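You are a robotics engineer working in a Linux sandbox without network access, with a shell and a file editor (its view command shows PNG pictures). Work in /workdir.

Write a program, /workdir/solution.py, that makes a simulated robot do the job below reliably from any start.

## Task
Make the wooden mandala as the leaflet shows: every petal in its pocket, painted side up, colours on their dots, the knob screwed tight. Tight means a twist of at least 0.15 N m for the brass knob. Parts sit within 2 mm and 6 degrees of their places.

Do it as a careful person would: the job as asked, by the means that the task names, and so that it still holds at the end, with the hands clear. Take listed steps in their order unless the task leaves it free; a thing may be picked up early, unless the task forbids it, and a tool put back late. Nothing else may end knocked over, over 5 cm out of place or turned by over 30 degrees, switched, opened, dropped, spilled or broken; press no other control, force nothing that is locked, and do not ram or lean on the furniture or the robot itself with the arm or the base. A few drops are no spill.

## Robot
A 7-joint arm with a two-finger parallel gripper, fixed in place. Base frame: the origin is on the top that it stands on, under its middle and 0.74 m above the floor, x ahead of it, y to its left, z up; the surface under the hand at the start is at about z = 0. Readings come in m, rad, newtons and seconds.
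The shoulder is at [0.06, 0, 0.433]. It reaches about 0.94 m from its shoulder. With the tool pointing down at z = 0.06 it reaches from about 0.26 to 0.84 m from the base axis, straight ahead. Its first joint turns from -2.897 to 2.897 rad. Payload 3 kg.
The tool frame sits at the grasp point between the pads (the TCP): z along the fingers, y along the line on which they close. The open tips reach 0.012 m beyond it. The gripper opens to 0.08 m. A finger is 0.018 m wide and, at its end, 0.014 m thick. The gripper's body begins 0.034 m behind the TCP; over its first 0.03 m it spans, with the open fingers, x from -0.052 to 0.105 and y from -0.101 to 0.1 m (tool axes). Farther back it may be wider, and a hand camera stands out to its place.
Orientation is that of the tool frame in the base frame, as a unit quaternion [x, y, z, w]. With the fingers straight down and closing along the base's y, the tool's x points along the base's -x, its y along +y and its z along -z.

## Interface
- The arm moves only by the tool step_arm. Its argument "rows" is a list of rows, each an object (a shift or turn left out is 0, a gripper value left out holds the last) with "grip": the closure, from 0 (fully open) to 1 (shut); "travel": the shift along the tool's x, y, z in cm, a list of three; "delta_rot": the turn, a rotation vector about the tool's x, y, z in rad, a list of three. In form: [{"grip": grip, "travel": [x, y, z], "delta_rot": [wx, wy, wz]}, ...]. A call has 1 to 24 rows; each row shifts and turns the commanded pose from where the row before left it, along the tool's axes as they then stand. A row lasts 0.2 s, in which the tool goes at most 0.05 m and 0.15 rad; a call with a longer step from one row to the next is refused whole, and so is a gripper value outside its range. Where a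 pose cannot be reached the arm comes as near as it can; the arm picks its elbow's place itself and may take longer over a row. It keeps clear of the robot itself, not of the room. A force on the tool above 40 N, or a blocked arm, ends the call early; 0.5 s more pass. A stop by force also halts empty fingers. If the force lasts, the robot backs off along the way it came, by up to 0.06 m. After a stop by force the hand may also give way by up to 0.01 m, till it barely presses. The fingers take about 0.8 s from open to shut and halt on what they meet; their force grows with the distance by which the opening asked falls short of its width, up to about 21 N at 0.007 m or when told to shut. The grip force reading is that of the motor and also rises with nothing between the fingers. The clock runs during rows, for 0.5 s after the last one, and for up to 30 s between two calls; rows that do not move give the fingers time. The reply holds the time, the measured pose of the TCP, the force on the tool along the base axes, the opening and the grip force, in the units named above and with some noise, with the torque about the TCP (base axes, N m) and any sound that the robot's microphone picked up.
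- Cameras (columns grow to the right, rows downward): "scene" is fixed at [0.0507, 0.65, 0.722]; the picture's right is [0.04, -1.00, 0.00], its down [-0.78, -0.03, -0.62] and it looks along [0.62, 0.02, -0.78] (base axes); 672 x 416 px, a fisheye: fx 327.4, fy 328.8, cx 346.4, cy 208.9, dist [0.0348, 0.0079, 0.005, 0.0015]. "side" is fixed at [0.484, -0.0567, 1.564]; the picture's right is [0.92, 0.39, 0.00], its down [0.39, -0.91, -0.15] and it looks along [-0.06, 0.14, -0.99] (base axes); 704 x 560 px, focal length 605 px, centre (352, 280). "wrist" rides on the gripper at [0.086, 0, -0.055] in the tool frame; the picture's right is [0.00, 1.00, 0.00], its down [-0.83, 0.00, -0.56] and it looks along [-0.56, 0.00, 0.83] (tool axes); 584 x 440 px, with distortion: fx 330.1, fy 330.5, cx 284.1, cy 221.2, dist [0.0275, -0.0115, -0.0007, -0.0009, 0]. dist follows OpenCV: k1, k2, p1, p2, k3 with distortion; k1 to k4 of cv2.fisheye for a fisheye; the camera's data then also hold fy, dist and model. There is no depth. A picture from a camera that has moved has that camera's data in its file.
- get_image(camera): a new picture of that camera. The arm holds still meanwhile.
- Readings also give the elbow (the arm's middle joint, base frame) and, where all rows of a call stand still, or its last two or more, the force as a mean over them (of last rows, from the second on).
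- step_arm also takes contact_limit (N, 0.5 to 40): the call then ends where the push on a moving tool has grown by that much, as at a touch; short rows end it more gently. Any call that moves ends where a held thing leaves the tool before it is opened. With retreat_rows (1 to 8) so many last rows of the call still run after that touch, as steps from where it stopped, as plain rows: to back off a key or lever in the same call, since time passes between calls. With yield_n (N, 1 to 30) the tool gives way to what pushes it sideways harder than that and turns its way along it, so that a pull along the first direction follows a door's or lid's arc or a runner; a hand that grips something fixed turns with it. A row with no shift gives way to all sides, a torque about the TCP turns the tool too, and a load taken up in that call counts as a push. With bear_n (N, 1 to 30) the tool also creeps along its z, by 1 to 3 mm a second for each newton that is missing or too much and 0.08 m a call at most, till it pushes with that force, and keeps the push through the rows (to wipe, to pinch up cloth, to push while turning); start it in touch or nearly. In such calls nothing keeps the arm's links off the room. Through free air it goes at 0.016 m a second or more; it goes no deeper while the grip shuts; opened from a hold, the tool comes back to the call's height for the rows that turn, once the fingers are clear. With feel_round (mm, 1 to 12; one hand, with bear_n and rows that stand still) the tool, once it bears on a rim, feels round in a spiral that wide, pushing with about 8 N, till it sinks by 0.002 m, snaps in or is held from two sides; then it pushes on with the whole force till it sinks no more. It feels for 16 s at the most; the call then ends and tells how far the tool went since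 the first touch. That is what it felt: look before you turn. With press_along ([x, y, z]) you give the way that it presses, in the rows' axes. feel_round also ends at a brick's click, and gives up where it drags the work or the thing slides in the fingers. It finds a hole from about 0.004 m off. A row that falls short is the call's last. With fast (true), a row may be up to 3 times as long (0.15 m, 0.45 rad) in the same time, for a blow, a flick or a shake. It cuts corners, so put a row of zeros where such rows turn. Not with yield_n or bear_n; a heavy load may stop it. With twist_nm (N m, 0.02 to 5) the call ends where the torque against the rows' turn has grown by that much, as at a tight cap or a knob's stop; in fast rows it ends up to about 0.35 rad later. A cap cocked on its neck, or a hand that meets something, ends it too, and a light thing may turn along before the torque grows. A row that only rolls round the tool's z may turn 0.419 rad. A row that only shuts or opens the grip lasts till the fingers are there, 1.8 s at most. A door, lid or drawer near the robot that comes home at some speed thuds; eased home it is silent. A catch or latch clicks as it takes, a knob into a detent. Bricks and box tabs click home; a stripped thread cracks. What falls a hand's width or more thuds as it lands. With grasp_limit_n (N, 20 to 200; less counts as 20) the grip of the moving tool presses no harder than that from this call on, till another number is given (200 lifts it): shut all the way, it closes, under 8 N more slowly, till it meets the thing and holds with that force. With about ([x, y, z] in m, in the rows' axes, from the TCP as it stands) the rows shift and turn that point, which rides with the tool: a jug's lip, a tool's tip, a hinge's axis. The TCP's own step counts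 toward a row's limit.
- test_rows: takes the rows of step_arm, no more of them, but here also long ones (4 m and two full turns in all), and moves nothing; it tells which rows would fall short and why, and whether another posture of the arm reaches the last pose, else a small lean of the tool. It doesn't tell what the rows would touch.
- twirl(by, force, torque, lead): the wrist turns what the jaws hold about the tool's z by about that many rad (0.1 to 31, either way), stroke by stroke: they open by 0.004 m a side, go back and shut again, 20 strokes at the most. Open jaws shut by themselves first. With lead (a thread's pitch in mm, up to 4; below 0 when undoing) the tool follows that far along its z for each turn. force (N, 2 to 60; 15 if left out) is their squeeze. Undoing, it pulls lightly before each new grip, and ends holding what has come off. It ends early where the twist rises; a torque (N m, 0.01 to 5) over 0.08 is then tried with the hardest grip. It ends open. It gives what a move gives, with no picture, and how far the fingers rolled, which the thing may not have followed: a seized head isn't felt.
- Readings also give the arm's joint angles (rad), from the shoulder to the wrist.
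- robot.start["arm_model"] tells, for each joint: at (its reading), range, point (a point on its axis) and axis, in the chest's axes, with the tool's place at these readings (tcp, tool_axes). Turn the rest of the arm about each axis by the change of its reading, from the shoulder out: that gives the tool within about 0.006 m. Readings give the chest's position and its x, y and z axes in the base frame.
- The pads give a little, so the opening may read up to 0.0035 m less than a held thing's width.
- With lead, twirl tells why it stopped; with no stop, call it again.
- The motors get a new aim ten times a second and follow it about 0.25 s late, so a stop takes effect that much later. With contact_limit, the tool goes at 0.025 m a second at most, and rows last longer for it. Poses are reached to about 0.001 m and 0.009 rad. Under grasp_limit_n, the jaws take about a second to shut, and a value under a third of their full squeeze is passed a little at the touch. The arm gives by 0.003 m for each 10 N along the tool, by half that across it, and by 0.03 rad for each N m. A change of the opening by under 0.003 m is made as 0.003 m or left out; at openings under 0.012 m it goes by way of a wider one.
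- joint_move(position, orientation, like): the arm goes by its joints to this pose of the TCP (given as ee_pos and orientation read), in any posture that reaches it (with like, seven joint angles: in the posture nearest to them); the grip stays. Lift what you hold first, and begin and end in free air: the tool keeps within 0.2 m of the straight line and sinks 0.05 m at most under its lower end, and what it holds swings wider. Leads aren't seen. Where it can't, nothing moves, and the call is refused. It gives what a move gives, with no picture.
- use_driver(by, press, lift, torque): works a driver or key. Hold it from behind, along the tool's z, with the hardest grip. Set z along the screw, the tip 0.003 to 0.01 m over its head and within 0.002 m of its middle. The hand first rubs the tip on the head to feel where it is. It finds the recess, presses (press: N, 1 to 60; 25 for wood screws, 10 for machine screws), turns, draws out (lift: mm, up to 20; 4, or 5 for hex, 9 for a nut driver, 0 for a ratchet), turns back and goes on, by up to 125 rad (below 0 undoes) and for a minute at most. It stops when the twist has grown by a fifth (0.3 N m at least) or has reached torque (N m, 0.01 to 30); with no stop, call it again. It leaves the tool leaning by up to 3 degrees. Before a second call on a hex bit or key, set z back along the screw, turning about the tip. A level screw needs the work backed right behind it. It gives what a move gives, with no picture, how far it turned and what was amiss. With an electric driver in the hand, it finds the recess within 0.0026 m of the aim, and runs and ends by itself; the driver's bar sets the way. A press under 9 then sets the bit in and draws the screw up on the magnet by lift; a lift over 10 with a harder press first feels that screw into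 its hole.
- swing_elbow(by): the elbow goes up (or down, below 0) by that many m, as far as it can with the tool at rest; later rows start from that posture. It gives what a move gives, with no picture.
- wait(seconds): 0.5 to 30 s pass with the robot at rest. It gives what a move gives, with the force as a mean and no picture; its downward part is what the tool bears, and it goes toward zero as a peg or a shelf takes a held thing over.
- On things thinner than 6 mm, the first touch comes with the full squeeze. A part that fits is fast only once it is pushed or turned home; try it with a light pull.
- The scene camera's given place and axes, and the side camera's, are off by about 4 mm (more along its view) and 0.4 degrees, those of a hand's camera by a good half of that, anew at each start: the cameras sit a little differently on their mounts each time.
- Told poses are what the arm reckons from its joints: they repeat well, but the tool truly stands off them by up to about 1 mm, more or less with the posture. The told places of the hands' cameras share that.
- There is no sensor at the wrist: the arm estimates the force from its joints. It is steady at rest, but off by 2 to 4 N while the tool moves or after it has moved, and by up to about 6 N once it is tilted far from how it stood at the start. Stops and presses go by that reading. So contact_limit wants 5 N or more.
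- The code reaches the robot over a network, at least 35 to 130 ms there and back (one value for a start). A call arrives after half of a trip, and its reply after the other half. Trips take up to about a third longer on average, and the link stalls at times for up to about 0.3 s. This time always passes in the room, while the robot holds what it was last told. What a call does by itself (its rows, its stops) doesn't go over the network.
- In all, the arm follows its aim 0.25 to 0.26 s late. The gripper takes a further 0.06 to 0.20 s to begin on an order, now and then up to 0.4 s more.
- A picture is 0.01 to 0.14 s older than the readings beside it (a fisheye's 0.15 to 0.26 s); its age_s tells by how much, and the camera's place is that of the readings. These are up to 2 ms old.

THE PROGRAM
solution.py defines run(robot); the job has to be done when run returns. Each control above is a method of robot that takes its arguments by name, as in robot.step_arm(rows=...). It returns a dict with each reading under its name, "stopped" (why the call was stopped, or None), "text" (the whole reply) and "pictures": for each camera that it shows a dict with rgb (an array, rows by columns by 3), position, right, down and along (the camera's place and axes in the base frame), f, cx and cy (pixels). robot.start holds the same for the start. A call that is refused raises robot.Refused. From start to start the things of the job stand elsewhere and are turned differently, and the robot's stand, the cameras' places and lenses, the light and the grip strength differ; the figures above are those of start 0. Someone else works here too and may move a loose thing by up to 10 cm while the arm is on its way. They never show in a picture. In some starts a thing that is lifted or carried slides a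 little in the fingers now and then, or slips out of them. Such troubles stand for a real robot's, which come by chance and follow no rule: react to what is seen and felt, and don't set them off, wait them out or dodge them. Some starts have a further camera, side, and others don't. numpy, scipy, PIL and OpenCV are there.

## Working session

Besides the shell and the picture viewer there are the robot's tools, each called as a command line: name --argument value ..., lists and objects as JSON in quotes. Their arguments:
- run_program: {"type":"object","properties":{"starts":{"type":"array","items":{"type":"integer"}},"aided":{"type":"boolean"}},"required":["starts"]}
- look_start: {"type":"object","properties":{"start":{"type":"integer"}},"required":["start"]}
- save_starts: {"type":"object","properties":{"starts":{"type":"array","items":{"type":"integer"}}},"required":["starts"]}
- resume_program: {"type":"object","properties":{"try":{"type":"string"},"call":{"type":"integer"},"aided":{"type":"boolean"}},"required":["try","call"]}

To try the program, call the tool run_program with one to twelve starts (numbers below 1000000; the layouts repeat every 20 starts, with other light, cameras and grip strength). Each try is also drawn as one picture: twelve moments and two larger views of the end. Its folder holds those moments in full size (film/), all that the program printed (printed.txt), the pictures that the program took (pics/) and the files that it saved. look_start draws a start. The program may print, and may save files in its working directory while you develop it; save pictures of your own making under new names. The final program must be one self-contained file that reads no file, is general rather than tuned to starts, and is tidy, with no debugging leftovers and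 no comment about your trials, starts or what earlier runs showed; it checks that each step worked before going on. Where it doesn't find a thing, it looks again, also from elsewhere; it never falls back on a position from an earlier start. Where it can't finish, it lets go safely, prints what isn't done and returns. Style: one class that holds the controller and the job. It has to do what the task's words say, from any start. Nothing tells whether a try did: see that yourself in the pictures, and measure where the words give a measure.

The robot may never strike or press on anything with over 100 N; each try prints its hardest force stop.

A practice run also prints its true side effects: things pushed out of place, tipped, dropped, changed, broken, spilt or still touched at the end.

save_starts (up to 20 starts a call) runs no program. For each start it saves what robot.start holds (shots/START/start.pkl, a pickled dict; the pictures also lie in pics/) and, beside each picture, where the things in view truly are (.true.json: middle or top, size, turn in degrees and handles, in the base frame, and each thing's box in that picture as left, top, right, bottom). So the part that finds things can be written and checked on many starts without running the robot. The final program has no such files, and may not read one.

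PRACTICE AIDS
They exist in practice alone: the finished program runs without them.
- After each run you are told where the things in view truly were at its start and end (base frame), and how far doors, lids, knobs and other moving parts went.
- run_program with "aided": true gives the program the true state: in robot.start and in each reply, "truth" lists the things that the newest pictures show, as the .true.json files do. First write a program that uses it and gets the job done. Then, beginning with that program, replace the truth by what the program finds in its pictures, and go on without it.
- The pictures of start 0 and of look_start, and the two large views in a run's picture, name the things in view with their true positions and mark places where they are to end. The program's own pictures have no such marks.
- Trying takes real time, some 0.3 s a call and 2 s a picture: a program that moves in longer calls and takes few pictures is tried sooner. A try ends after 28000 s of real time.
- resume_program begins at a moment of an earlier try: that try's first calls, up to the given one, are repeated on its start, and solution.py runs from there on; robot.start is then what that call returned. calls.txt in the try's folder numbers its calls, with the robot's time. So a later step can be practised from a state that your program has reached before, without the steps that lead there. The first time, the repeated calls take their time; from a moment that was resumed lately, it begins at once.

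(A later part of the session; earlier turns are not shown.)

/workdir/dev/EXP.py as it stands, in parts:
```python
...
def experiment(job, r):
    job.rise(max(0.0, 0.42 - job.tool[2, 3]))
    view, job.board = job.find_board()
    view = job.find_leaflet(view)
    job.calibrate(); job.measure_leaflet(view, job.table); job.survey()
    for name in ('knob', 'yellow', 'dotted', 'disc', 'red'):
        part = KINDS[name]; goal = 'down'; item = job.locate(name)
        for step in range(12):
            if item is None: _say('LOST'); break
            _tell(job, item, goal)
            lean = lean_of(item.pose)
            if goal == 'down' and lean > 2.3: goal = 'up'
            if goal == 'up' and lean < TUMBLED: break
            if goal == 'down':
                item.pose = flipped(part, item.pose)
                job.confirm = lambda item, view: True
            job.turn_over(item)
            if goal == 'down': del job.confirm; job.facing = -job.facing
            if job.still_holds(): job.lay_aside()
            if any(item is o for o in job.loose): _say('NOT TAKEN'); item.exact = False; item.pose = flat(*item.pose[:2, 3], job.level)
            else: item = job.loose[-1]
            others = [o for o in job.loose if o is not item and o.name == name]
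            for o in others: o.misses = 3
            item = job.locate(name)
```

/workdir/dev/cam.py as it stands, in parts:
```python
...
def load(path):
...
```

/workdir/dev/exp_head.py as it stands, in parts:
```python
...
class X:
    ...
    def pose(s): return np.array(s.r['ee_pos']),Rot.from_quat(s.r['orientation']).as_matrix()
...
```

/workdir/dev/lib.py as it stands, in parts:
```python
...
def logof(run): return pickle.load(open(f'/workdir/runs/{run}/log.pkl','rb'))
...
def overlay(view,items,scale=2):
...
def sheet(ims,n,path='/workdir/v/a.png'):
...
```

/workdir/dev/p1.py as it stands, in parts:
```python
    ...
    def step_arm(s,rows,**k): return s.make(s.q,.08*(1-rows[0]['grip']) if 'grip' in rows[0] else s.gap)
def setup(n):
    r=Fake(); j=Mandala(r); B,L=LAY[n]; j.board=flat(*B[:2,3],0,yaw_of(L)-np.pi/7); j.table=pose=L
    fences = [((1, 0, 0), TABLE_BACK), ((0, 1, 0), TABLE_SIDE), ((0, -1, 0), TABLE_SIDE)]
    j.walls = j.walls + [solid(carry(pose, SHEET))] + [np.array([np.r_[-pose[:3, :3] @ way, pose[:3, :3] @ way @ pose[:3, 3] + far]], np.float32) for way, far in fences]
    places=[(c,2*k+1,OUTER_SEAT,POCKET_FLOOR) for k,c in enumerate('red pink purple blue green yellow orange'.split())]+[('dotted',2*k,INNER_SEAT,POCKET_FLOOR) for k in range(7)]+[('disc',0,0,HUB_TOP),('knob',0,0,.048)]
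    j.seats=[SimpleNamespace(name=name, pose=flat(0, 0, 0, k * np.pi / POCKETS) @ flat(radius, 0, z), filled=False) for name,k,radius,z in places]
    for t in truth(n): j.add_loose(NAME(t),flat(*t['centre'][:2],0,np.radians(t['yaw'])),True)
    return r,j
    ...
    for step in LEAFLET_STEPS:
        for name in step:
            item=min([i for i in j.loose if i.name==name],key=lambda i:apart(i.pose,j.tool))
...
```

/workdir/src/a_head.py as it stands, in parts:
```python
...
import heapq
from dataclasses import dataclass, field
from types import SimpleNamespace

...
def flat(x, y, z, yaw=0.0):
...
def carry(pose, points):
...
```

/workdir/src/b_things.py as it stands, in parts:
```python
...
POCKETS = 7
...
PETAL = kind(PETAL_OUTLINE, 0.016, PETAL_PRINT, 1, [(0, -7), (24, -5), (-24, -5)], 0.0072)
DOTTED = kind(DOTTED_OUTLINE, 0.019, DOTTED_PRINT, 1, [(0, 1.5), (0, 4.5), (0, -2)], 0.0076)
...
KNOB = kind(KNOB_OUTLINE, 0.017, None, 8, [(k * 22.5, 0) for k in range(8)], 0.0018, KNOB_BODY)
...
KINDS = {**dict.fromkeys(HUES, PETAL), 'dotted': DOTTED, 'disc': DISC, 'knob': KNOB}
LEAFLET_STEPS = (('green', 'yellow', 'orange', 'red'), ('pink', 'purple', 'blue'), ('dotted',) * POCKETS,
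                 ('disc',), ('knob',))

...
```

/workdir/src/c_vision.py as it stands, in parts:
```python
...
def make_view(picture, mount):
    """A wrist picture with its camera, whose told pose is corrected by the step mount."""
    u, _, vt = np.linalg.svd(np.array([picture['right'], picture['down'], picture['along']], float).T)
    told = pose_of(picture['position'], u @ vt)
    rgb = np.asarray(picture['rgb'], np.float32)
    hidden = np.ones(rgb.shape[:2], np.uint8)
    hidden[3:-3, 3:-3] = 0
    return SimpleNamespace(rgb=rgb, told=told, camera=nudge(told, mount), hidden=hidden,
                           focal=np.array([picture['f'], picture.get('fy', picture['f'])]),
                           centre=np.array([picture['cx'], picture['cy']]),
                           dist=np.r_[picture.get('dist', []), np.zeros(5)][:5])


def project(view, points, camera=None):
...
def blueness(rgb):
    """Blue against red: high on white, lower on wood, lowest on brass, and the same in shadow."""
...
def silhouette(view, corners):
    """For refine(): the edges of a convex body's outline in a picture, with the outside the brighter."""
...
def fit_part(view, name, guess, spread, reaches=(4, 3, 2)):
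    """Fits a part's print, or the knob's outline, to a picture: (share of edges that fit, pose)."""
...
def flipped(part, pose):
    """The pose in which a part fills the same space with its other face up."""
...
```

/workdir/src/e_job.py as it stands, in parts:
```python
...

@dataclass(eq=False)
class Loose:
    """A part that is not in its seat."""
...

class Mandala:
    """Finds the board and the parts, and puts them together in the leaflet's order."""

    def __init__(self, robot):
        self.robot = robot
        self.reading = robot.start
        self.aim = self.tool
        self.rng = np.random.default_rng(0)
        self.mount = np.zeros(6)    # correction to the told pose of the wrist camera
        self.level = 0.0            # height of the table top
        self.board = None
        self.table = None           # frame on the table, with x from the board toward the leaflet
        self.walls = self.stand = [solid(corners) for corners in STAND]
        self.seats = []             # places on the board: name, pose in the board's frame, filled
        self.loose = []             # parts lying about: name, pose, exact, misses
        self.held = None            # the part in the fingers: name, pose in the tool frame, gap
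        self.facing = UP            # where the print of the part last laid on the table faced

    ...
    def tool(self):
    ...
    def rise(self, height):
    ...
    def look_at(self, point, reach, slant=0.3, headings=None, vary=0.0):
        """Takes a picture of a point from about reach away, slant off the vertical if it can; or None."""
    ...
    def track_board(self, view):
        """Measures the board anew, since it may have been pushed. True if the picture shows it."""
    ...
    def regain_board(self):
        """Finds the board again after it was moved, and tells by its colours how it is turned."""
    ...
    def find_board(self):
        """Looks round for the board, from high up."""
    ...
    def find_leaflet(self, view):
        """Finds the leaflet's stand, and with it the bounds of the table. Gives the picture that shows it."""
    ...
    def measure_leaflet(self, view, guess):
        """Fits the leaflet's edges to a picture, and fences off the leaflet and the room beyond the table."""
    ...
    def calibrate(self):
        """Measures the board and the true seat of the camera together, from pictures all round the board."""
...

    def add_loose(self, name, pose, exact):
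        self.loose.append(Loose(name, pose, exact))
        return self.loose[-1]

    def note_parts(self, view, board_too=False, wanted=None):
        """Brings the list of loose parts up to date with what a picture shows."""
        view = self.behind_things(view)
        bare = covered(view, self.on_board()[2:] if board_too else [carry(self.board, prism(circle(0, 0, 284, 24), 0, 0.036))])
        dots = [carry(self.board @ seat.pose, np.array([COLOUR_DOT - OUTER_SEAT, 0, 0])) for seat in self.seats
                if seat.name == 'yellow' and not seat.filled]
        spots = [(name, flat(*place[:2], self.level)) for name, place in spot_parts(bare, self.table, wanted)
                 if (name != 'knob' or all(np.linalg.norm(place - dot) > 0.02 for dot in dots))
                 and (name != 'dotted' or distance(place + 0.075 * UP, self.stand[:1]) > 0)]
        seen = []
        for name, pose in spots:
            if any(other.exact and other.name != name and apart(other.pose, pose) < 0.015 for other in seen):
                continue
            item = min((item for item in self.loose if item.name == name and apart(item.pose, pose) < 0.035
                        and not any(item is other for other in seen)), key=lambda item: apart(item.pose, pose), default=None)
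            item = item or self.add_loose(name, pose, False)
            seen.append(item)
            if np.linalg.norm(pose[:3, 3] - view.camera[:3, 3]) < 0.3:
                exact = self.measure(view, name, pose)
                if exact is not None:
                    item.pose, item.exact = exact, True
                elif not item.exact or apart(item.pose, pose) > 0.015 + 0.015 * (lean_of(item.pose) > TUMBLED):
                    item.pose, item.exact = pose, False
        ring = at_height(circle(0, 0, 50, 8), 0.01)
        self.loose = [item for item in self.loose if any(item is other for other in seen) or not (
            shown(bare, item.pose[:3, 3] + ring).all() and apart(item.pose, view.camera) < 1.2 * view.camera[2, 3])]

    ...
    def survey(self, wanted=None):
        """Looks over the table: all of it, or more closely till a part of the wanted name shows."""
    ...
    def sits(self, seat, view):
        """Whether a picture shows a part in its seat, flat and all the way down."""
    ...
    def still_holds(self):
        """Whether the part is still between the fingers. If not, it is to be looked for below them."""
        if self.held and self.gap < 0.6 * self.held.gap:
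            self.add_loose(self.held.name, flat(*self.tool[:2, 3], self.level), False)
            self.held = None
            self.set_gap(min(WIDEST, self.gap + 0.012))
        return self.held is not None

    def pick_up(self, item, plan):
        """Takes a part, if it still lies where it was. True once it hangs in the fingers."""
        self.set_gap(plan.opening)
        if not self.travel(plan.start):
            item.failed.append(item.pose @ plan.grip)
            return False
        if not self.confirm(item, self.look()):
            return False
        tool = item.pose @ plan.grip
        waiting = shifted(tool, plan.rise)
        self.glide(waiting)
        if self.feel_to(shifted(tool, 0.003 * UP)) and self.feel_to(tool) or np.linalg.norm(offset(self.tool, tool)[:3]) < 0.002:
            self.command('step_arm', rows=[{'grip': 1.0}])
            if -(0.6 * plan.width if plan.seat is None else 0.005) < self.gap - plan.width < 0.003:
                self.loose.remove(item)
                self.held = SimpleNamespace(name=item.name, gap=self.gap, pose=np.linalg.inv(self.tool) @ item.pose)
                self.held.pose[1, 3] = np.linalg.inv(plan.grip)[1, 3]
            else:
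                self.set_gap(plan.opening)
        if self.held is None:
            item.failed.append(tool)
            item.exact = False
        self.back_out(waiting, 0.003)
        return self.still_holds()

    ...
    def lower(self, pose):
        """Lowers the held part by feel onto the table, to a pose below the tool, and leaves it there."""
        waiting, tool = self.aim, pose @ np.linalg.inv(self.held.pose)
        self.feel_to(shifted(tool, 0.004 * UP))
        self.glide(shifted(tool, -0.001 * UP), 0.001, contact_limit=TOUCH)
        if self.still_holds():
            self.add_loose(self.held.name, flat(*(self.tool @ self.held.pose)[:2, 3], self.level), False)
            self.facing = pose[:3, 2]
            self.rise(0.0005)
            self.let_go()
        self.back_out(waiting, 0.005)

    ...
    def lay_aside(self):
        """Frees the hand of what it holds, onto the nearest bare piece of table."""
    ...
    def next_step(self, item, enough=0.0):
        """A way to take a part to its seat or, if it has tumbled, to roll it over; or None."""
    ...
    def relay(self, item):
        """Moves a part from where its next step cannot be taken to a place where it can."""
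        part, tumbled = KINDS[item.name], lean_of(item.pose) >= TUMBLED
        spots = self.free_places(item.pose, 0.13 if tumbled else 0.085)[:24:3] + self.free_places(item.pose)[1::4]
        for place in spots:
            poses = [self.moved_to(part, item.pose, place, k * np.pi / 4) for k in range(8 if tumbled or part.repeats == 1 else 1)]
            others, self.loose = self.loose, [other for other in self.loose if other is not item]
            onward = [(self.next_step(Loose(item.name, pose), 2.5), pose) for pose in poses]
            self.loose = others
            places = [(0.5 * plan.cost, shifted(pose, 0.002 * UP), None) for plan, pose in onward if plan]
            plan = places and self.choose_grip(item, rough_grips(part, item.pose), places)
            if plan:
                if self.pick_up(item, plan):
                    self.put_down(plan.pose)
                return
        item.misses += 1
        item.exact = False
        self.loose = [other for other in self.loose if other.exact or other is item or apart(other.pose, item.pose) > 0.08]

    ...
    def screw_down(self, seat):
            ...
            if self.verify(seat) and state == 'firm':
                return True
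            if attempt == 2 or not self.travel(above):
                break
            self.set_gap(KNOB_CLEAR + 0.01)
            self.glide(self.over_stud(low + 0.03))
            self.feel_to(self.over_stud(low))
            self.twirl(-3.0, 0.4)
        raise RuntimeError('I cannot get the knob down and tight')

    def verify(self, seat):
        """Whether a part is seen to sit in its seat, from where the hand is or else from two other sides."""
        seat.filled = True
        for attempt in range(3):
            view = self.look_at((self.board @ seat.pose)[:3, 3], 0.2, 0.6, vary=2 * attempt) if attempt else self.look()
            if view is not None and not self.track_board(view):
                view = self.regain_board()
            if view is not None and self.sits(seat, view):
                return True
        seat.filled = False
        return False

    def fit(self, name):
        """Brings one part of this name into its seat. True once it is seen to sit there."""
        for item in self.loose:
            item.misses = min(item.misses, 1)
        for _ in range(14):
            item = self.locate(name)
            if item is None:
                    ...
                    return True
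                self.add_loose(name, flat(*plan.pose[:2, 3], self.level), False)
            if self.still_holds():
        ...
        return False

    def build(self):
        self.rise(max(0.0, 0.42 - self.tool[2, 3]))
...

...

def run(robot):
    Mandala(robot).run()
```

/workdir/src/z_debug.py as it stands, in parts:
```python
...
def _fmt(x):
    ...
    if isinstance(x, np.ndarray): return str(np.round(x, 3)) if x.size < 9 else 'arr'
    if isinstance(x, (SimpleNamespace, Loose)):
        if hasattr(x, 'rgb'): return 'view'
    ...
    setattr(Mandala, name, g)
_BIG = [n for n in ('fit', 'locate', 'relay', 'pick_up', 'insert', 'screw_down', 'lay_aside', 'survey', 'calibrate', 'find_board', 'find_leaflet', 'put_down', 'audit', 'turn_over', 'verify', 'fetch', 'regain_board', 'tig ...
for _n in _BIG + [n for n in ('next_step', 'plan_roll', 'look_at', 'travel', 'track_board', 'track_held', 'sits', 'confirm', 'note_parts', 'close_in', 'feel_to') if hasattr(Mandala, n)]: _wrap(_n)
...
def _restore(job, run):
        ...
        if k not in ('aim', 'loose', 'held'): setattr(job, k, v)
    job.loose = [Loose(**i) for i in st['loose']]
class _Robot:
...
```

```bash
cd /workdir; python - <<'E'
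def sub(f,a,b,n=1):
    s=open(f).read(); assert s.count(a)==n,(f,a,s.count(a)); open(f,'w').write(s.replace(a,b))
V,A,J,H,Z='src/c_vision.py','src/d_arm.py','src/e_job.py','src/a_head.py','src/z_debug.py'
sub(H,"from dataclasses import dataclass, field\n","")
s=open(J).read(); a=s.index('@dataclass'); b=s.index('class Mandala')
s=s[:a]+'''def loose_part(name, pose, exact=False):
    """A part that is not in its seat. exact: it was measured, not just spotted; misses: the looks that did not
    make it out; failed: the poses of the tool that did not take it."""
    return SimpleNamespace(name=name, pose=pose, exact=exact, misses=0, failed=[])


'''+s[b:]
open(J,'w').write(s)
sub(J,"self.loose = []             # parts lying about: name, pose, exact, misses","self.loose = []             # the parts that lie about")
sub(J,'''    def add_loose(self, name, pose, exact):
        self.loose.append(Loose(name, pose, exact))
        return self.loose[-1]
''','''    def add_loose(self, name, pose):
        """Notes that a part is to be looked for on the table under a pose."""
        self.loose.append(loose_part(name, flat(*pose[:2, 3], self.level)))
        return self.loose[-1]
''')
sub(J,"item or self.add_loose(name, pose, False)","item or self.add_loose(name, pose)")
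sub(J,"self.add_loose(self.held.name, flat(*self.tool[:2, 3], self.level), False)","self.add_loose(self.held.name, self.tool)")
sub(J,"self.add_loose(self.held.name, flat(*(self.tool @ self.held.pose)[:2, 3], self.level), False)","self.add_loose(self.held.name, self.tool @ self.held.pose)")
sub(J,"self.add_loose(name, flat(*plan.pose[:2, 3], self.level), False)","self.add_loose(name, plan.pose)")
sub(J,"self.loose.remove(item)","self.loose = [other for other in self.loose if other is not item]")
sub(J,"self.next_step(Loose(item.name, pose), 2.5)","self.next_step(loose_part(item.name, pose), 2.5)")
s=open(J).read(); a=s.index('    def build(self):'); b=s.index('def run(robot)')
s=s[:a]+'''    def review(self):
        """Looks over all that is seated, and takes what has left its seat for loose again."""
        view = self.look_at(self.board[:3, 3], 0.27, 0.0)
        if view is None or not self.track_board(view):
            view = self.regain_board()
        for seat in [seat for seat in self.seats if seat.filled and not self.sits(seat, view)]:
            if not self.verify(seat):
                self.add_loose(seat.name, self.board @ seat.pose)

    def missing(self, step):
        """The names of the empty seats that belong to a step of the leaflet."""
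        return [name for name in step for seat in self.seats if seat.name == name and not seat.filled]

    def build(self):
        """Gets to know the table, then goes through the leaflet; no step is begun before those ahead of it are done."""
        self.rise(max(0.0, 0.42 - self.tool[2, 3]))
        view, self.board = self.find_board()
        view = self.find_leaflet(view)
        self.calibrate()
        self.measure_leaflet(view, self.table)
        self.survey()
        for _ in range(len(LEAFLET_STEPS) + 3):
            names = next((names for names in map(self.missing, LEAFLET_STEPS) if names), None)
            if names is None:
                return
            for name in names:
                self.fit(name)
            if KINDS[names[0]] in (PETAL, DOTTED):
                self.review()

    def run(self):
        try:
            self.build()
        except RuntimeError as trouble:
            print(f'{trouble}.')
        if self.still_holds():
            self.lay_aside()
        self.rise(0.05)
        missing = self.missing(KINDS) if self.seats else list(KINDS)
        print('Not done; still to be fitted: ' + ', '.join(missing) if missing else 'The mandala is done.')


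'''+s[b:]
open(J,'w').write(s)
sub('src/b_things.py',"""LEAFLET_STEPS = (('green', 'yellow', 'orange', 'red'), ('pink', 'purple', 'blue'), ('dotted',) * POCKETS,
                 ('disc',), ('knob',))""","""LEAFLET_STEPS = (('green', 'yellow', 'orange', 'red'), ('pink', 'purple', 'blue'), ('dotted',), ('disc',), ('knob',))""")
sub(J,'''        raise RuntimeError('I cannot get the knob down and tight')''','''        seat.filled = False
        raise RuntimeError('I cannot get the knob down and tight')''')
sub(Z,"(SimpleNamespace, Loose)","SimpleNamespace")
sub(Z,"[Loose(**i) for","[SimpleNamespace(**i) for")
sub(Z,"'audit', ","'review', ")
for f in ('dev/p1.py','dev/p3.py'):
    s=open(f).read().replace('j.add_loose(','addl(j,')
    if 'p1' in f: s=s.replace('def setup(n):','def addl(j,name,pose,exact): j.loose.append(loose_part(name,pose,exact)); return j.loose[-1]\ndef setup(n):').replace("for name in step:","for name in j.missing(step):")
    open(f,'w').write(s)
E
sed -i 's/> audit/> review/' dev/ev.sh; dev/mk.sh; cd dev; (timeout 560 python p3.py 6 11 5 > o1.txt 2>&1 &) ; timeout 560 python p3.py 2 17 0; cat o1.txt
```

```text
1784 ../solution.py
2 red: RELAY 3.14 to [0.483 0.098] > roll 180>97 drop 0 dq 2.2 c 2.4; roll 90>7 drop 6 dq 2.2 c 2.5;  4s
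2 green: RELAY 2.99 to [0.523 0.018] > roll 180>97 drop 0 dq 2.3 c 2.4; roll 90>7 drop 6 dq 2.3 c 2.6;  9s
2 dotted: roll 180>97 drop 3 dq 2.4 c 2.5; roll 90>7 drop 5 dq 2.4 c 2.5;  1s
2 dotted: RELAY 2.84 to [0.563 0.018] > roll 180>97 drop 3 dq 2.5 c 2.7; roll 90>7 drop 5 dq 2.3 c 2.7;  5s
2 disc: RELAY 3.14 to [0.523 0.018] > roll 180>92 drop 0 dq 2.2 c 1.9; roll 90>7 drop 7 dq 2.2 c 2.7;  19s
2 knob: RELAY 2.84 to [0.523 0.018] > roll 180>97 drop 1 dq 3.3 c 2.7; roll 90>7 drop 8 dq 3.3 c 2.8;  33s
17 red: RELAY 3.14 to [0.5554 0.2868] > roll 180>97 drop 0 dq 2.2 c 2.4; roll 90>7 drop 6 dq 2.2 c 2.5;  3s
17 green: RELAY 2.99 to [ 0.0746 -0.3071] > roll 180>106 drop 0 dq 2.0 c 2.9; roll 90>16 drop 4 dq 1.9 c 3.1;  9s
17 dotted: roll 180>106 drop 1 dq 3.1 c 3.2; roll 90>7 drop 5 dq 4.7 c 3.1;  1s
17 dotted: roll 180>97 drop 3 dq 2.3 c 2.9; roll 90>16 drop 3 dq 2.1 c 2.9;  1s
17 disc: RELAY 2.99 to [ 0.0746 -0.3071] > roll 180>97 drop 0 dq 2.6 c 2.6; RELAY 1.57 to [ 0.1029 -0.392 ] > roll 90>7 drop 7 dq 2.5 c 2.3;  35s
17 knob: RELAY 2.99 to [ 0.0746 -0.3071] > roll 180>97 drop 1 dq 2.1 c 3.0; roll 90>7 drop 8 dq 2.1 c 3.0;  59s
0 red: roll 180>97 drop 0 dq 2.2 c 2.2; roll 90>7 drop 6 dq 2.2 c 2.3;  0s
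0 green: RELAY 2.99 to [0.2769 0.2236] > roll 180>106 drop 0 dq 2.1 c 3.2; RELAY 1.57 to [0.3617 0.2518] > roll 90>16 drop 4 dq 4.5 c 3.3;  6s
0 dotted: RELAY 3.14 to [0.3052 0.2518] > roll 180>97 drop 3 dq 2.3 c 3.0; roll 90>7 drop 5 dq 2.3 c 3.0;  4s
0 dotted: RELAY 3.14 to [0.3052 0.2518] > roll 180>106 drop 1 dq 3.5 c 4.3; roll 90>16 drop 3 dq 3.6 c 4.3;  3s
0 disc: RELAY 2.99 to [0.2769 0.2236] > roll 180>106 drop 0 dq 1.9 c 3.3; RELAY 1.57 to [0.3052 0.3084] > roll 90>7 drop 7 dq 2.2 c 2.3;  16s
0 knob: RELAY 3.14 to [0.2769 0.2801] > roll 180>106 drop 1 dq 3.7 c 4.3; roll 90>16 drop 6 dq 3.7 c 4.4;  26s
6 red: RELAY 3.14 to [0.3866 0.2657] > roll 180>97 drop 0 dq 2.4 c 2.5; roll 90>7 drop 6 dq 2.3 c 2.6;  4s
6 green: RELAY 3.14 to [-0.0943 -0.4414] > roll 180>97 drop 0 dq 2.4 c 2.4; roll 90>7 drop 6 dq 2.5 c 2.8;  12s
6 dotted: RELAY 3.14 to [0.33   0.2657] > roll 180>106 drop 1 dq 2.7 c 3.0; roll 90>16 drop 3 dq 2.6 c 3.0;  4s
6 dotted: RELAY 3.14 to [0.3866 0.2657] > roll 180>97 drop 3 dq 2.0 c 2.6; roll 90>7 drop 5 dq 2.1 c 2.6;  3s
6 disc: roll 180>92 drop 0 dq 2.5 c 1.9; roll 90>7 drop 7 dq 2.3 c 2.2;  3s
6 knob: roll 180>97 drop 2 dq 2.3 c 2.6; roll 90>16 drop 6 dq 2.2 c 2.8;  3s
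11 red: roll 180>106 drop 0 dq 4.3 c 3.6; RELAY 1.57 to [0.081 0.387] > roll 90>16 drop 4 dq 2.7 c 3.0;  3s
11 green: RELAY 3.14 to [ 0.081 -0.333] > roll 180>97 drop 0 dq 2.3 c 2.8; roll 90>16 drop 4 dq 2.3 c 3.1;  7s
11 dotted: RELAY 3.14 to [0.081 0.387] > roll 180>97 drop 3 dq 2.4 c 2.7; roll 90>7 drop 5 dq 2.3 c 2.8;  6s
11 dotted: roll 180>97 drop 3 dq 3.3 c 2.7; roll 90>7 drop 5 dq 3.3 c 2.8;  1s
11 disc: roll 180>97 drop 0 dq 2.4 c 2.3; roll 90>7 drop 7 dq 2.4 c 2.5;  6s
11 knob: roll 180>97 drop 1 dq 2.7 c 2.9; roll 90>16 drop 6 dq 3.9 c 3.1;  6s
5 red: RELAY 3.14 to [0.117 0.373] > roll 180>97 drop 0 dq 2.4 c 2.5; roll 90>7 drop 6 dq 2.3 c 2.6;  5s
5 green: RELAY 2.69 to [0.077 0.373] > roll 180>106 drop 0 dq 2.7 c 2.9; roll 90>16 drop 4 dq 2.4 c 3.0;  10s
5 dotted: RELAY 3.14 to [0.077 0.533] > roll 180>97 drop 3 dq 2.3 c 2.6; roll 90>7 drop 5 dq 2.3 c 2.6;  5s
5 dotted: roll 180>97 drop 3 dq 2.1 c 2.6; roll 90>7 drop 5 dq 2.1 c 2.6;  1s
5 disc: RELAY 3.14 to [0.077 0.373] > roll 180>106 drop 0 dq 2.5 c 2.8; roll 90>16 drop 3 dq 2.3 c 2.8;  33s
5 knob: RELAY 3.14 to [0.077 0.373] > roll 180>97 drop 2 dq 2.3 c 2.8; roll 90>7 drop 9 dq 2.3 c 2.8;  64s
```

```bash
cd /workdir; sed -i "s/('knob', 'yellow', 'dotted', 'disc', 'red')/('knob', 'disc')/" dev/EXP.py
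```

```text
(no output)
```

run_program --starts '[66,75,60]' --aided true

```text
start 66: the program ran to its end; ended at 433 s after 263 calls; force stops 0; side effects: none; picture: runs/028_start66/film.png
truly, at the start (base frame, m): red petal middle [0.406, 0.04, 0.008], turned -36.0 degrees; orange petal middle [0.214, -0.61, 0.008], turned -11.0 degrees; yellow petal middle [0.399, -0.167, 0.008], turned -8.0 degrees; green petal middle [0.12, -0.435, 0.008], turned -42.0 degrees; blue petal middle [0.578, -0.195, 0.008], turned -83.0 degrees; purple petal middle [-0.018, -0.317, 0.008], turned -67.0 degrees; pink petal middle [0.496, 0.082, 0.008], turned -101.0 degrees; dotted petal middle [0.358, 0.133, 0.01], turned 88.0 degrees; dotted petal middle [0.044, -0.382, 0.01], turned 153.0 degrees; dotted petal middle [0.534, -0.111, 0.01], turned -21.0 degrees; dotted petal middle [-0.117, -0.241, 0.01], turned -32.0 degrees; dotted petal middle [0.214, 0.023, 0.01], turned 14.0 degrees; dotted petal middle [0.029, -0.687, 0.01], turned -113.0 degrees; dotted petal middle [0.377, -0.064, 0.01], turned 73.0 degrees; scalloped disc middle [0.018, -0.584, 0.006], turned 43.0 degrees; brass knob middle [0.041, -0.51, 0.009], turned 117.0 degrees
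truly, at the end (base frame, m): red petal middle [0.406, 0.04, 0.008], turned -36.0 degrees; orange petal middle [0.214, -0.61, 0.008], turned -11.0 degrees; yellow petal middle [0.399, -0.167, 0.008], turned -8.0 degrees; green petal middle [0.121, -0.429, 0.008], turned -40.0 degrees; blue petal middle [0.578, -0.195, 0.008], turned -83.0 degrees; purple petal middle [-0.018, -0.317, 0.008], turned -67.0 degrees; pink petal middle [0.496, 0.082, 0.008], turned -101.0 degrees; dotted petal middle [0.358, 0.133, 0.01], turned 88.0 degrees; dotted petal middle [0.044, -0.382, 0.01], turned 153.0 degrees; dotted petal middle [0.534, -0.111, 0.01], turned -21.0 degrees; dotted petal middle [-0.117, -0.241, 0.01], turned -32.0 degrees; dotted petal middle [0.214, 0.023, 0.01], turned 14.0 degrees; dotted petal middle [0.029, -0.687, 0.01], turned -113.0 degrees; dotted petal middle [0.377, -0.064, 0.01], turned 73.0 degrees; scalloped disc middle [-0.005, -0.566, 0.006], turned -131.0 degrees; brass knob middle [-0.113, -0.514, 0.009], turned 9.0 degrees

start 75: the program ran to its end; ended at 664 s after 370 calls; force stops 0; side effects: none; picture: runs/028_start75/film.png
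truly, at the start (base frame, m): red petal middle [0.327, 0.37, 0.008], turned 162.0 degrees; orange petal middle [0.391, -0.307, 0.008], turned 0.0 degrees; yellow petal middle [0.494, 0.342, 0.008], turned -90.0 degrees; green petal middle [0.403, -0.164, 0.008], turned 156.0 degrees; blue petal middle [0.417, 0.274, 0.008], turned 82.0 degrees; purple petal middle [0.345, -0.377, 0.008], turned -13.0 degrees; pink petal middle [0.22, 0.373, 0.008], turned -19.0 degrees; dotted petal middle [0.408, 0.514, 0.01], turned -175.0 degrees; dotted petal middle [0.313, -0.125, 0.01], turned 19.0 degrees; dotted petal middle [0.26, 0.521, 0.01], turned 98.0 degrees; dotted petal middle [0.125, -0.198, 0.01], turned -25.0 degrees; dotted petal middle [0.325, 0.456, 0.01], turned 3.0 degrees; dotted petal middle [0.6, -0.247, 0.01], turned -159.0 degrees; dotted petal middle [0.173, 0.489, 0.01], turned 127.0 degrees; scalloped disc middle [0.519, -0.225, 0.006], turned 94.0 degrees; brass knob middle [0.251, -0.163, 0.009], turned 6.0 degrees
truly, at the end (base frame, m): red petal middle [0.327, 0.37, 0.008], turned 162.0 degrees; orange petal middle [0.391, -0.307, 0.008], turned 0.0 degrees; yellow petal middle [0.494, 0.342, 0.008], turned -90.0 degrees; green petal middle [0.403, -0.164, 0.008], turned 156.0 degrees; blue petal middle [0.417, 0.274, 0.008], turned 82.0 degrees; purple petal middle [0.345, -0.377, 0.008], turned -13.0 degrees; pink petal middle [0.22, 0.373, 0.008], turned -19.0 degrees; dotted petal middle [0.408, 0.514, 0.01], turned -175.0 degrees; dotted petal middle [0.313, -0.125, 0.01], turned 19.0 degrees; dotted petal middle [0.26, 0.521, 0.01], turned 98.0 degrees; dotted petal middle [0.125, -0.198, 0.01], turned -25.0 degrees; dotted petal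 middle [0.325, 0.456, 0.01], turned 3.0 degrees; dotted petal middle [0.6, -0.247, 0.01], turned -159.0 degrees; dotted petal middle [0.173, 0.489, 0.01], turned 127.0 degrees; scalloped disc middle [0.066, 0.437, 0.006], turned -83.0 degrees; brass knob middle [0.16, -0.335, 0.009], turned 91.0 degrees

start 60: the program ran to its end; ended at 484 s after 270 calls; force stops 0; side effects: none; picture: runs/028_start60/film.png
truly, at the start (base frame, m): red petal middle [0.562, 0.503, 0.008], turned -129.0 degrees; orange petal middle [0.289, -0.259, 0.008], turned -91.0 degrees; yellow petal middle [0.732, 0.198, 0.008], turned -78.0 degrees; green petal middle [0.372, -0.176, 0.008], turned -99.0 degrees; blue petal middle [0.797, 0.306, 0.008], turned 10.0 degrees; purple petal middle [0.24, -0.04, 0.008], turned -29.0 degrees; pink petal middle [0.511, 0.371, 0.008], turned 155.0 degrees; dotted petal middle [0.434, 0.302, 0.01], turned 17.0 degrees; dotted petal middle [0.338, -0.095, 0.01], turned -91.0 degrees; dotted petal middle [0.647, 0.15, 0.01], turned 53.0 degrees; dotted petal middle [0.227, -0.184, 0.01], turned -15.0 degrees; dotted petal middle [0.621, 0.401, 0.01], turned -19.0 degrees; dotted petal middle [0.492, -0.335, 0.01], turned 22.0 degrees; dotted petal middle [0.829, 0.122, 0.01], turned -34.0 degrees; scalloped disc middle [0.177, -0.344, 0.006], turned -151.0 degrees; brass knob middle [0.391, -0.379, 0.009], turned -41.0 degrees
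truly, at the end (base frame, m): red petal middle [0.562, 0.503, 0.008], turned -129.0 degrees; orange petal middle [0.289, -0.259, 0.008], turned -91.0 degrees; yellow petal middle [0.732, 0.198, 0.008], turned -78.0 degrees; green petal middle [0.372, -0.176, 0.008], turned -99.0 degrees; blue petal middle [0.797, 0.306, 0.008], turned 10.0 degrees; purple petal middle [0.24, -0.04, 0.008], turned -29.0 degrees; pink petal middle [0.511, 0.371, 0.008], turned 155.0 degrees; dotted petal middle [0.434, 0.302, 0.01], turned 17.0 degrees; dotted petal middle [0.338, -0.095, 0.01], turned -91.0 degrees; dotted petal middle [0.647, 0.15, 0.01], turned 53.0 degrees; dotted petal middle [0.227, -0.184, 0.01], turned -15.0 degrees; dotted petal middle [0.621, 0.401, 0.01], turned -19.0 degrees; dotted petal middle [0.492, -0.335, 0.01], turned 22.0 degrees; dotted petal middle [0.829, 0.122, 0.01], turned -34.0 degrees; scalloped disc middle [0.28, 0.34, 0.006], turned -13.0 degrees; brass knob middle [0.403, 0.43, 0.009], turned 142.0 degrees
```

```bash
cd /workdir; for s in 66 75 60; do echo == $s; grep "STATE\|LOST\|NOT TAKEN\|call [0-9]* step_arm\|> relay\|> lay_aside\|confirm.*False" runs/028_start$s/trace.txt | sed 's/  */ /g' | cut -c1-130; done; mv dev/EXP.py dev/EXP_tumble.py
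```

```text
== 66
STATE down knob [ 41.3 -509.5 8.4] y0 l0 ([0.041, -0.51, 0.009], 117.0, 0) pic 13
 call 42 step_arm [0.0417, -0.5108, 0.0274] F [-1.9, -0.8, 1.5] [0.07, -0.35, -0.03] gap 0.0272 44.0 stopped in row 13: the force 
 call 43 step_arm [0.0419, -0.51, 0.0263] F [-0.8, 0.5, 1.3] [-0.13, -0.32, -0.12] gap 0.0272 42.9 stopped in row 2: the force on 
 call 44 step_arm [0.0415, -0.5098, 0.0246] F [0.4, -0.4, 0.3] [-0.12, -0.14, -0.15] gap 0.0272 43.3 stopped in row 4: the force o
STATE down knob [ 53.1 -503.8 8.4] y1 l180 ([0.053, -0.503, 0.009], 161.0, 180) pic 17
STATE up knob [ 31.6 -513.8 16. ] y2 l173 ([0.033, -0.515, 0.009], 163.0, 180) pic 21
 > relay {name=knob pose=<30.7 -513.2 24.4 y2.1 l172.6> exact=True misses=0} @125.8
 call 87 step_arm [-0.1072, -0.5152, 0.0215] F [-0.7, 0.4, 0.5] [-0.02, -0.23, 0.11] gap 0.0272 42.7 stopped in row 13: the force 
 call 88 step_arm [-0.1071, -0.5151, 0.0215] F [-0.4, 0.7, 0.7] [-0.03, -0.12, 0.1] gap 0.0272 43.0 stopped in row 1: the force on
 call 89 step_arm [-0.1072, -0.5151, 0.0215] F [-0.4, 0.8, 0.6] [-0.05, -0.08, 0.1] gap 0.0272 42.9 stopped in row 4: the force on
STATE up knob [-105.3 -516.6 13.9] y-5 l178 ([-0.105, -0.516, 0.009], 163.0, 180) pic 25
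 > relay {name=knob pose=<-105.6 -516.7 22.4 y-4.6 l178.0> exact=True misses=0} @165.5
 - confirm {name=knob pose=<-104.4 -518.0 -0.1 y0.0 l0.0> exact=False misses=0} view = False cpu 0.6
NOT TAKEN
STATE up knob [-105.7 -516. 14.2] y4 l174 ([-0.105, -0.516, 0.009], 163.0, 180) pic 29
 > relay {name=knob pose=<-106.3 -515.5 22.6 y3.7 l174.4> exact=True misses=0} @182.3
 - confirm {name=knob pose=<-104.4 -518.0 -0.1 y0.0 l0.0> exact=False misses=0} view = False cpu 0.7
NOT TAKEN
STATE up knob [-105.6 -514.6 16. ] y3 l175 ([-0.105, -0.516, 0.009], 163.0, 180) pic 33
 > relay {name=knob pose=<-105.8 -513.9 24.5 y3.3 l174.9> exact=True misses=0} @201.6
 - confirm {name=knob pose=<-104.4 -518.0 -0.1 y0.0 l0.0> exact=False misses=0} view = False cpu 0.7
NOT TAKEN
STATE up knob [-105.7 -516.2 13.8] y-8 l173 ([-0.105, -0.516, 0.009], 163.0, 180) pic 37
 > relay {name=knob pose=<-106.6 -515.7 22.2 y-7.6 l172.8> exact=True misses=0} @222.9
 - confirm {name=knob pose=<-102.6 -516.3 -0.1 y0.0 l0.0> exact=False misses=0} view = False cpu 0.7
NOT TAKEN
STATE up knob [-105.5 -516.3 8.4] y1 l180 ([-0.105, -0.516, 0.009], 163.0, 180) pic 41
STATE up knob [-112.3 -513. 13.8] y-102 l90 ([-0.112, -0.512, 0.014], 77.0, 90) pic 45
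STATE up knob [-112.4 -514.4 8.4] y0 l0 ([-0.113, -0.514, 0.009], 9.0, 0) pic 47
STATE down disc [ 18.3 -584.5 5.9] y17 l0 ([0.018, -0.584, 0.006], 43.0, 0) pic 47
STATE down disc [ 3.2 -575.3 29.1] y-62 l90 ([0.003, -0.575, 0.029], 119.0, 90) pic 51
STATE down disc [ 4.3 -575.2 5.9] y-1 l180 ([0.004, -0.575, 0.006], -174.0, 180) pic 55
STATE up disc [ -2.8 -568. 29.1] y30 l90 ([-0.003, -0.567, 0.029], -149.0, 90) pic 59
STATE up disc [ -4.6 -566.8 5.9] y-2 l0 ([-0.005, -0.566, 0.006], -131.0, 0) pic 61
== 75
STATE down knob [ 251.4 -162.5 8.8] y-0 l0 ([0.251, -0.163, 0.009], 6.0, 0) pic 11
 > relay {name=knob pose=<251.4 -162.5 17.3 y-0.0 l180.0> exact=True misses=0} @44.2
 call 37 step_arm [0.2088, -0.3699, 0.0147] F [-1.0, 0.1, 1.2] [0.0, 0.1, 0.15] gap 0.0266 30.3 stopped in row 6: the force on the
STATE down knob [ 208.2 -371.8 13.7] y-0 l0 ([0.209, -0.37, 0.009], 96.0, 0) pic 13
 > relay {name=knob pose=<208.2 -371.8 22.2 y-0.0 l180.0> exact=True misses=0} @98.9
 call 54 step_arm [0.0481, -0.3699, 0.019] F [-0.5, 1.5, 3.8] [0.05, 0.27, 0.12] gap 0.0266 30.2 stopped in row 3: the force on th
STATE down knob [ 49.3 -370.2 8.8] y0 l0 ([0.049, -0.369, 0.009], 51.0, 0) pic 15
STATE down knob [ 57.9 -371.2 14.3] y-70 l90 ([0.059, -0.371, 0.014], 111.0, 90) pic 19
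STATE down knob [ 59.3 -371.6 8.8] y5 l180 ([0.059, -0.371, 0.009], -172.0, 180) pic 23
STATE up knob [ 82. -366. 14.3] y-1 l176 ([0.082, -0.365, 0.009], -175.0, 180) pic 27
 > relay {name=knob pose=<82.6 -366.1 22.8 y-1.0 l176.3> exact=True misses=0} @242.0
 - confirm {name=knob pose=<78.0 -364.7 0.3 y0.0 l0.0> exact=False misses=0} view = False cpu 0.4
NOT TAKEN
STATE up knob [ 81.3 -366. 8.8] y6 l180 ([0.082, -0.365, 0.009], -175.0, 180) pic 31
 call 150 step_arm [0.0807, -0.3658, 0.0177] F [-1.0, 1.1, 1.3] [-0.07, -0.08, 0.18] gap 0.0269 29.8 stopped in row 6: the force o
STATE up knob [ 58.3 -370.3 8.8] y-4 l180 ([0.058, -0.37, 0.009], 160.0, 180) pic 35
STATE up knob [ 39.2 -383.2 8.8] y1 l180 ([0.039, -0.383, 0.009], 164.0, 180) pic 39
STATE up knob [ 31.9 -386.7 14.3] y-56 l90 ([0.033, -0.385, 0.014], 119.0, 87) pic 43
 > relay {name=knob pose=<39.0 -381.9 14.3 y-55.9 l90.0> exact=True misses=0} @382.0
STATE up knob [ 160.6 -334.1 14.2] y-54 l90 ([0.161, -0.334, 0.014], 122.0, 87) pic 47
STATE up knob [ 160.7 -333.7 14.6] y0 l0 ([0.16, -0.335, 0.009], 91.0, 0) pic 49
STATE down disc [ 518.5 -226. 6.4] y17 l0 ([0.519, -0.225, 0.006], 94.0, 0) pic 50
 > relay {name=disc pose=<518.5 -226.0 12.4 y16.8 l180.0> exact=True misses=0} @443.2
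 call 260 step_arm [0.0487, 0.4307, 0.0143] F [-0.3, -0.4, 1.3] [0.14, 0.17, 0.09] gap 0.0563 29.2 stopped in row 5: the force on 
STATE down disc [ 47.5 430.5 6.4] y-2 l0 ([0.048, 0.431, 0.006], -131.0, 0) pic 52
STATE down disc [ 40.5 434.7 29.5] y-119 l90 ([0.041, 0.435, 0.029], -119.0, 90) pic 56
STATE down disc [ 38.9 435.2 6.3] y-1 l180 ([0.039, 0.436, 0.006], -105.0, 180) pic 60
STATE up disc [ 32.3 438.5 29.4] y74 l90 ([0.032, 0.437, 0.029], -105.0, 90) pic 64
 - confirm {name=disc pose=<28.7 432.8 0.3 y0.0 l0.0> exact=False misses=0} view = False cpu 1.1
NOT TAKEN
STATE up disc [ 31.3 434.1 29.5] y-106 l90 ([0.031, 0.433, 0.029], -105.0, 90) pic 68
 - confirm {name=disc pose=<28.7 430.3 0.3 y0.0 l0.0> exact=False misses=0} view = False cpu 1.0
NOT TAKEN
STATE up disc [ 29.8 429.5 29.6] y75 l90 ([0.03, 0.43, 0.028], -104.0, 90) pic 72
 - confirm {name=disc pose=<31.2 442.8 0.3 y0.0 l0.0> exact=False misses=0} view = False cpu 0.8
NOT TAKEN
STATE up disc [ 32.5 439.4 29.5] y-99 l90 ([0.033, 0.44, 0.029], -99.0, 90) pic 76
 - confirm {name=disc pose=<65.6 436.2 0.3 y19.4 l0.0> exact=True misses=0} view = False cpu 1.1
NOT TAKEN
STATE up disc [ 65.8 436.6 6.3] y19 l0 ([0.066, 0.437, 0.006], -83.0, 0) pic 78
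== 60
STATE down knob [ 389.3 -378.7 8.8] y0 l0 ([0.391, -0.379, 0.009], -41.0, 0) pic 11
 > relay {name=knob pose=<389.3 -378.7 17.3 y0.0 l180.0> exact=True misses=0} @40.6
STATE down knob [296.5 310.8 8.8] y0 l0 ([0.296, 0.31, 0.009], 49.0, 0) pic 13
STATE down knob [291.7 320.3 8.8] y1 l180 ([0.292, 0.32, 0.009], 7.0, 180) pic 17
 - confirm {name=knob pose=<291.7 320.3 17.3 y1.2 l180.0> exact=False misses=0} view = False cpu 0.7
NOT TAKEN
STATE up knob [292.4 320.9 8.8] y-2 l180 ([0.292, 0.32, 0.009], 7.0, 180) pic 21
 - confirm {name=knob pose=<292.4 320.9 17.3 y-1.9 l180.0> exact=False misses=0} view = False cpu 0.7
NOT TAKEN
STATE up knob [292.4 321. 13. ] y-1 l177 ([0.292, 0.32, 0.009], 7.0, 180) pic 25
 > relay {name=knob pose=<292.0 320.9 21.5 y-1.2 l177.1> exact=True misses=0} @155.7
 - confirm {name=knob pose=<293.4 318.6 0.3 y0.0 l0.0> exact=False misses=0} view = False cpu 0.7
NOT TAKEN
STATE up knob [291.6 321.7 14.7] y3 l174 ([0.292, 0.32, 0.009], 7.0, 180) pic 29
 > relay {name=knob pose=<291.1 322.4 23.1 y3.2 l173.7> exact=True misses=0} @185.3
 call 109 step_arm [0.4089, 0.4217, 0.0195] F [0.0, -0.5, 0.8] [-0.01, 0.15, 0.14] gap 0.0271 30.2 stopped in row 13: the force on
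 call 111 step_arm [0.4087, 0.4223, 0.0195] F [-0.7, -1.5, 0.3] [0.15, 0.14, 0.21] gap 0.0271 30.4 stopped in row 4: the force on 
STATE up knob [410.2 421.5 8.8] y-2 l180 ([0.409, 0.421, 0.009], 8.0, 180) pic 33
STATE up knob [405. 429.2 14.2] y-113 l90 ([0.405, 0.429, 0.014], 66.0, 90) pic 37
STATE up knob [404.4 430.6 8.8] y0 l0 ([0.403, 0.43, 0.009], 142.0, 0) pic 39
STATE down disc [ 177.4 -343.3 6.2] y4 l0 ([0.177, -0.344, 0.006], -151.0, 0) pic 40
 > relay {name=disc pose=<177.4 -343.3 12.2 y3.9 l180.0> exact=True misses=0} @306.0
STATE down disc [296.5 310.5 6.2] y10 l0 ([0.296, 0.31, 0.006], -16.0, 0) pic 42
STATE down disc [296.4 318.5 29.3] y25 l90 ([0.296, 0.318, 0.028], 25.0, 90) pic 46
STATE down disc [296.6 320.2 6.3] y2 l180 ([0.296, 0.32, 0.006], 70.0, 180) pic 50
STATE up disc [303.1 312.1 29.4] y-152 l90 ([0.303, 0.312, 0.029], 28.0, 90) pic 54
 - confirm {name=disc pose=<293.4 322.2 0.3 y0.0 l0.0> exact=False misses=0} view = False cpu 0.9
NOT TAKEN
STATE up disc [300.5 310.9 29.5] y29 l90 ([0.299, 0.31, 0.029], 28.0, 90) pic 58
 - confirm {name=disc pose=<280.4 339.5 0.1 y12.5 l0.0> exact=True misses=0} view = False cpu 0.8
NOT TAKEN
STATE up disc [280.1 340.3 6.2] y13 l0 ([0.28, 0.34, 0.006], -13.0, 0) pic 60
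```

```bash
cd /workdir; cat > dev/k8.py <<'E'
from lib import *
ims=[]
for a in sys.argv[1:]:
    if '_' in a: L=logof(a); st=pickle.load(open(f'/workdir/runs/{a}/state.pkl','rb')); continue
    k=int(a)
    v=make_view(L[k][2],st['mount']); t=L[k][3]; t=t['things'] if isinstance(t,dict) else t
    t=[x for x in t if 'knob' in x['name']][0]
    u=project(v,np.array(t['centre'])).astype(int); p=flat(*t['centre'][:2],0)
    if t['tilt']>170: p=flipped(KNOB,p)
    s,q=fit_part(v,'knob',p,(.002,.002,3e-4,1e-3,1e-3,1e-3),(8,4,2))
    im=overlay(v,[carry(q,silhouette(v,KNOB.body)(q).points)],3)[3*u[1]-135:3*u[1]+135,3*u[0]-135:3*u[0]+135].copy()
    b=blueness(v.rgb); b=b/np.median(b); b=cv2.resize(np.stack([b*230,b*230,(b<.72)*255],-1).astype(np.float32),None,fx=3,fy=3)[3*u[1]-135:3*u[1]+135,3*u[0]-135:3*u[0]+135]
    cv2.putText(im,f"{k} t{t['tilt']} {s:.2f}",(3,15),0,.5,(0,0,0))
    ims.append(np.vstack([im,b]))
sheet(ims,5)
E
cd dev; python k8.py 028_start75 13 49 25 26 27 028_start66 19 20 21 028_start60 17 18
```

```text
(no output)
```

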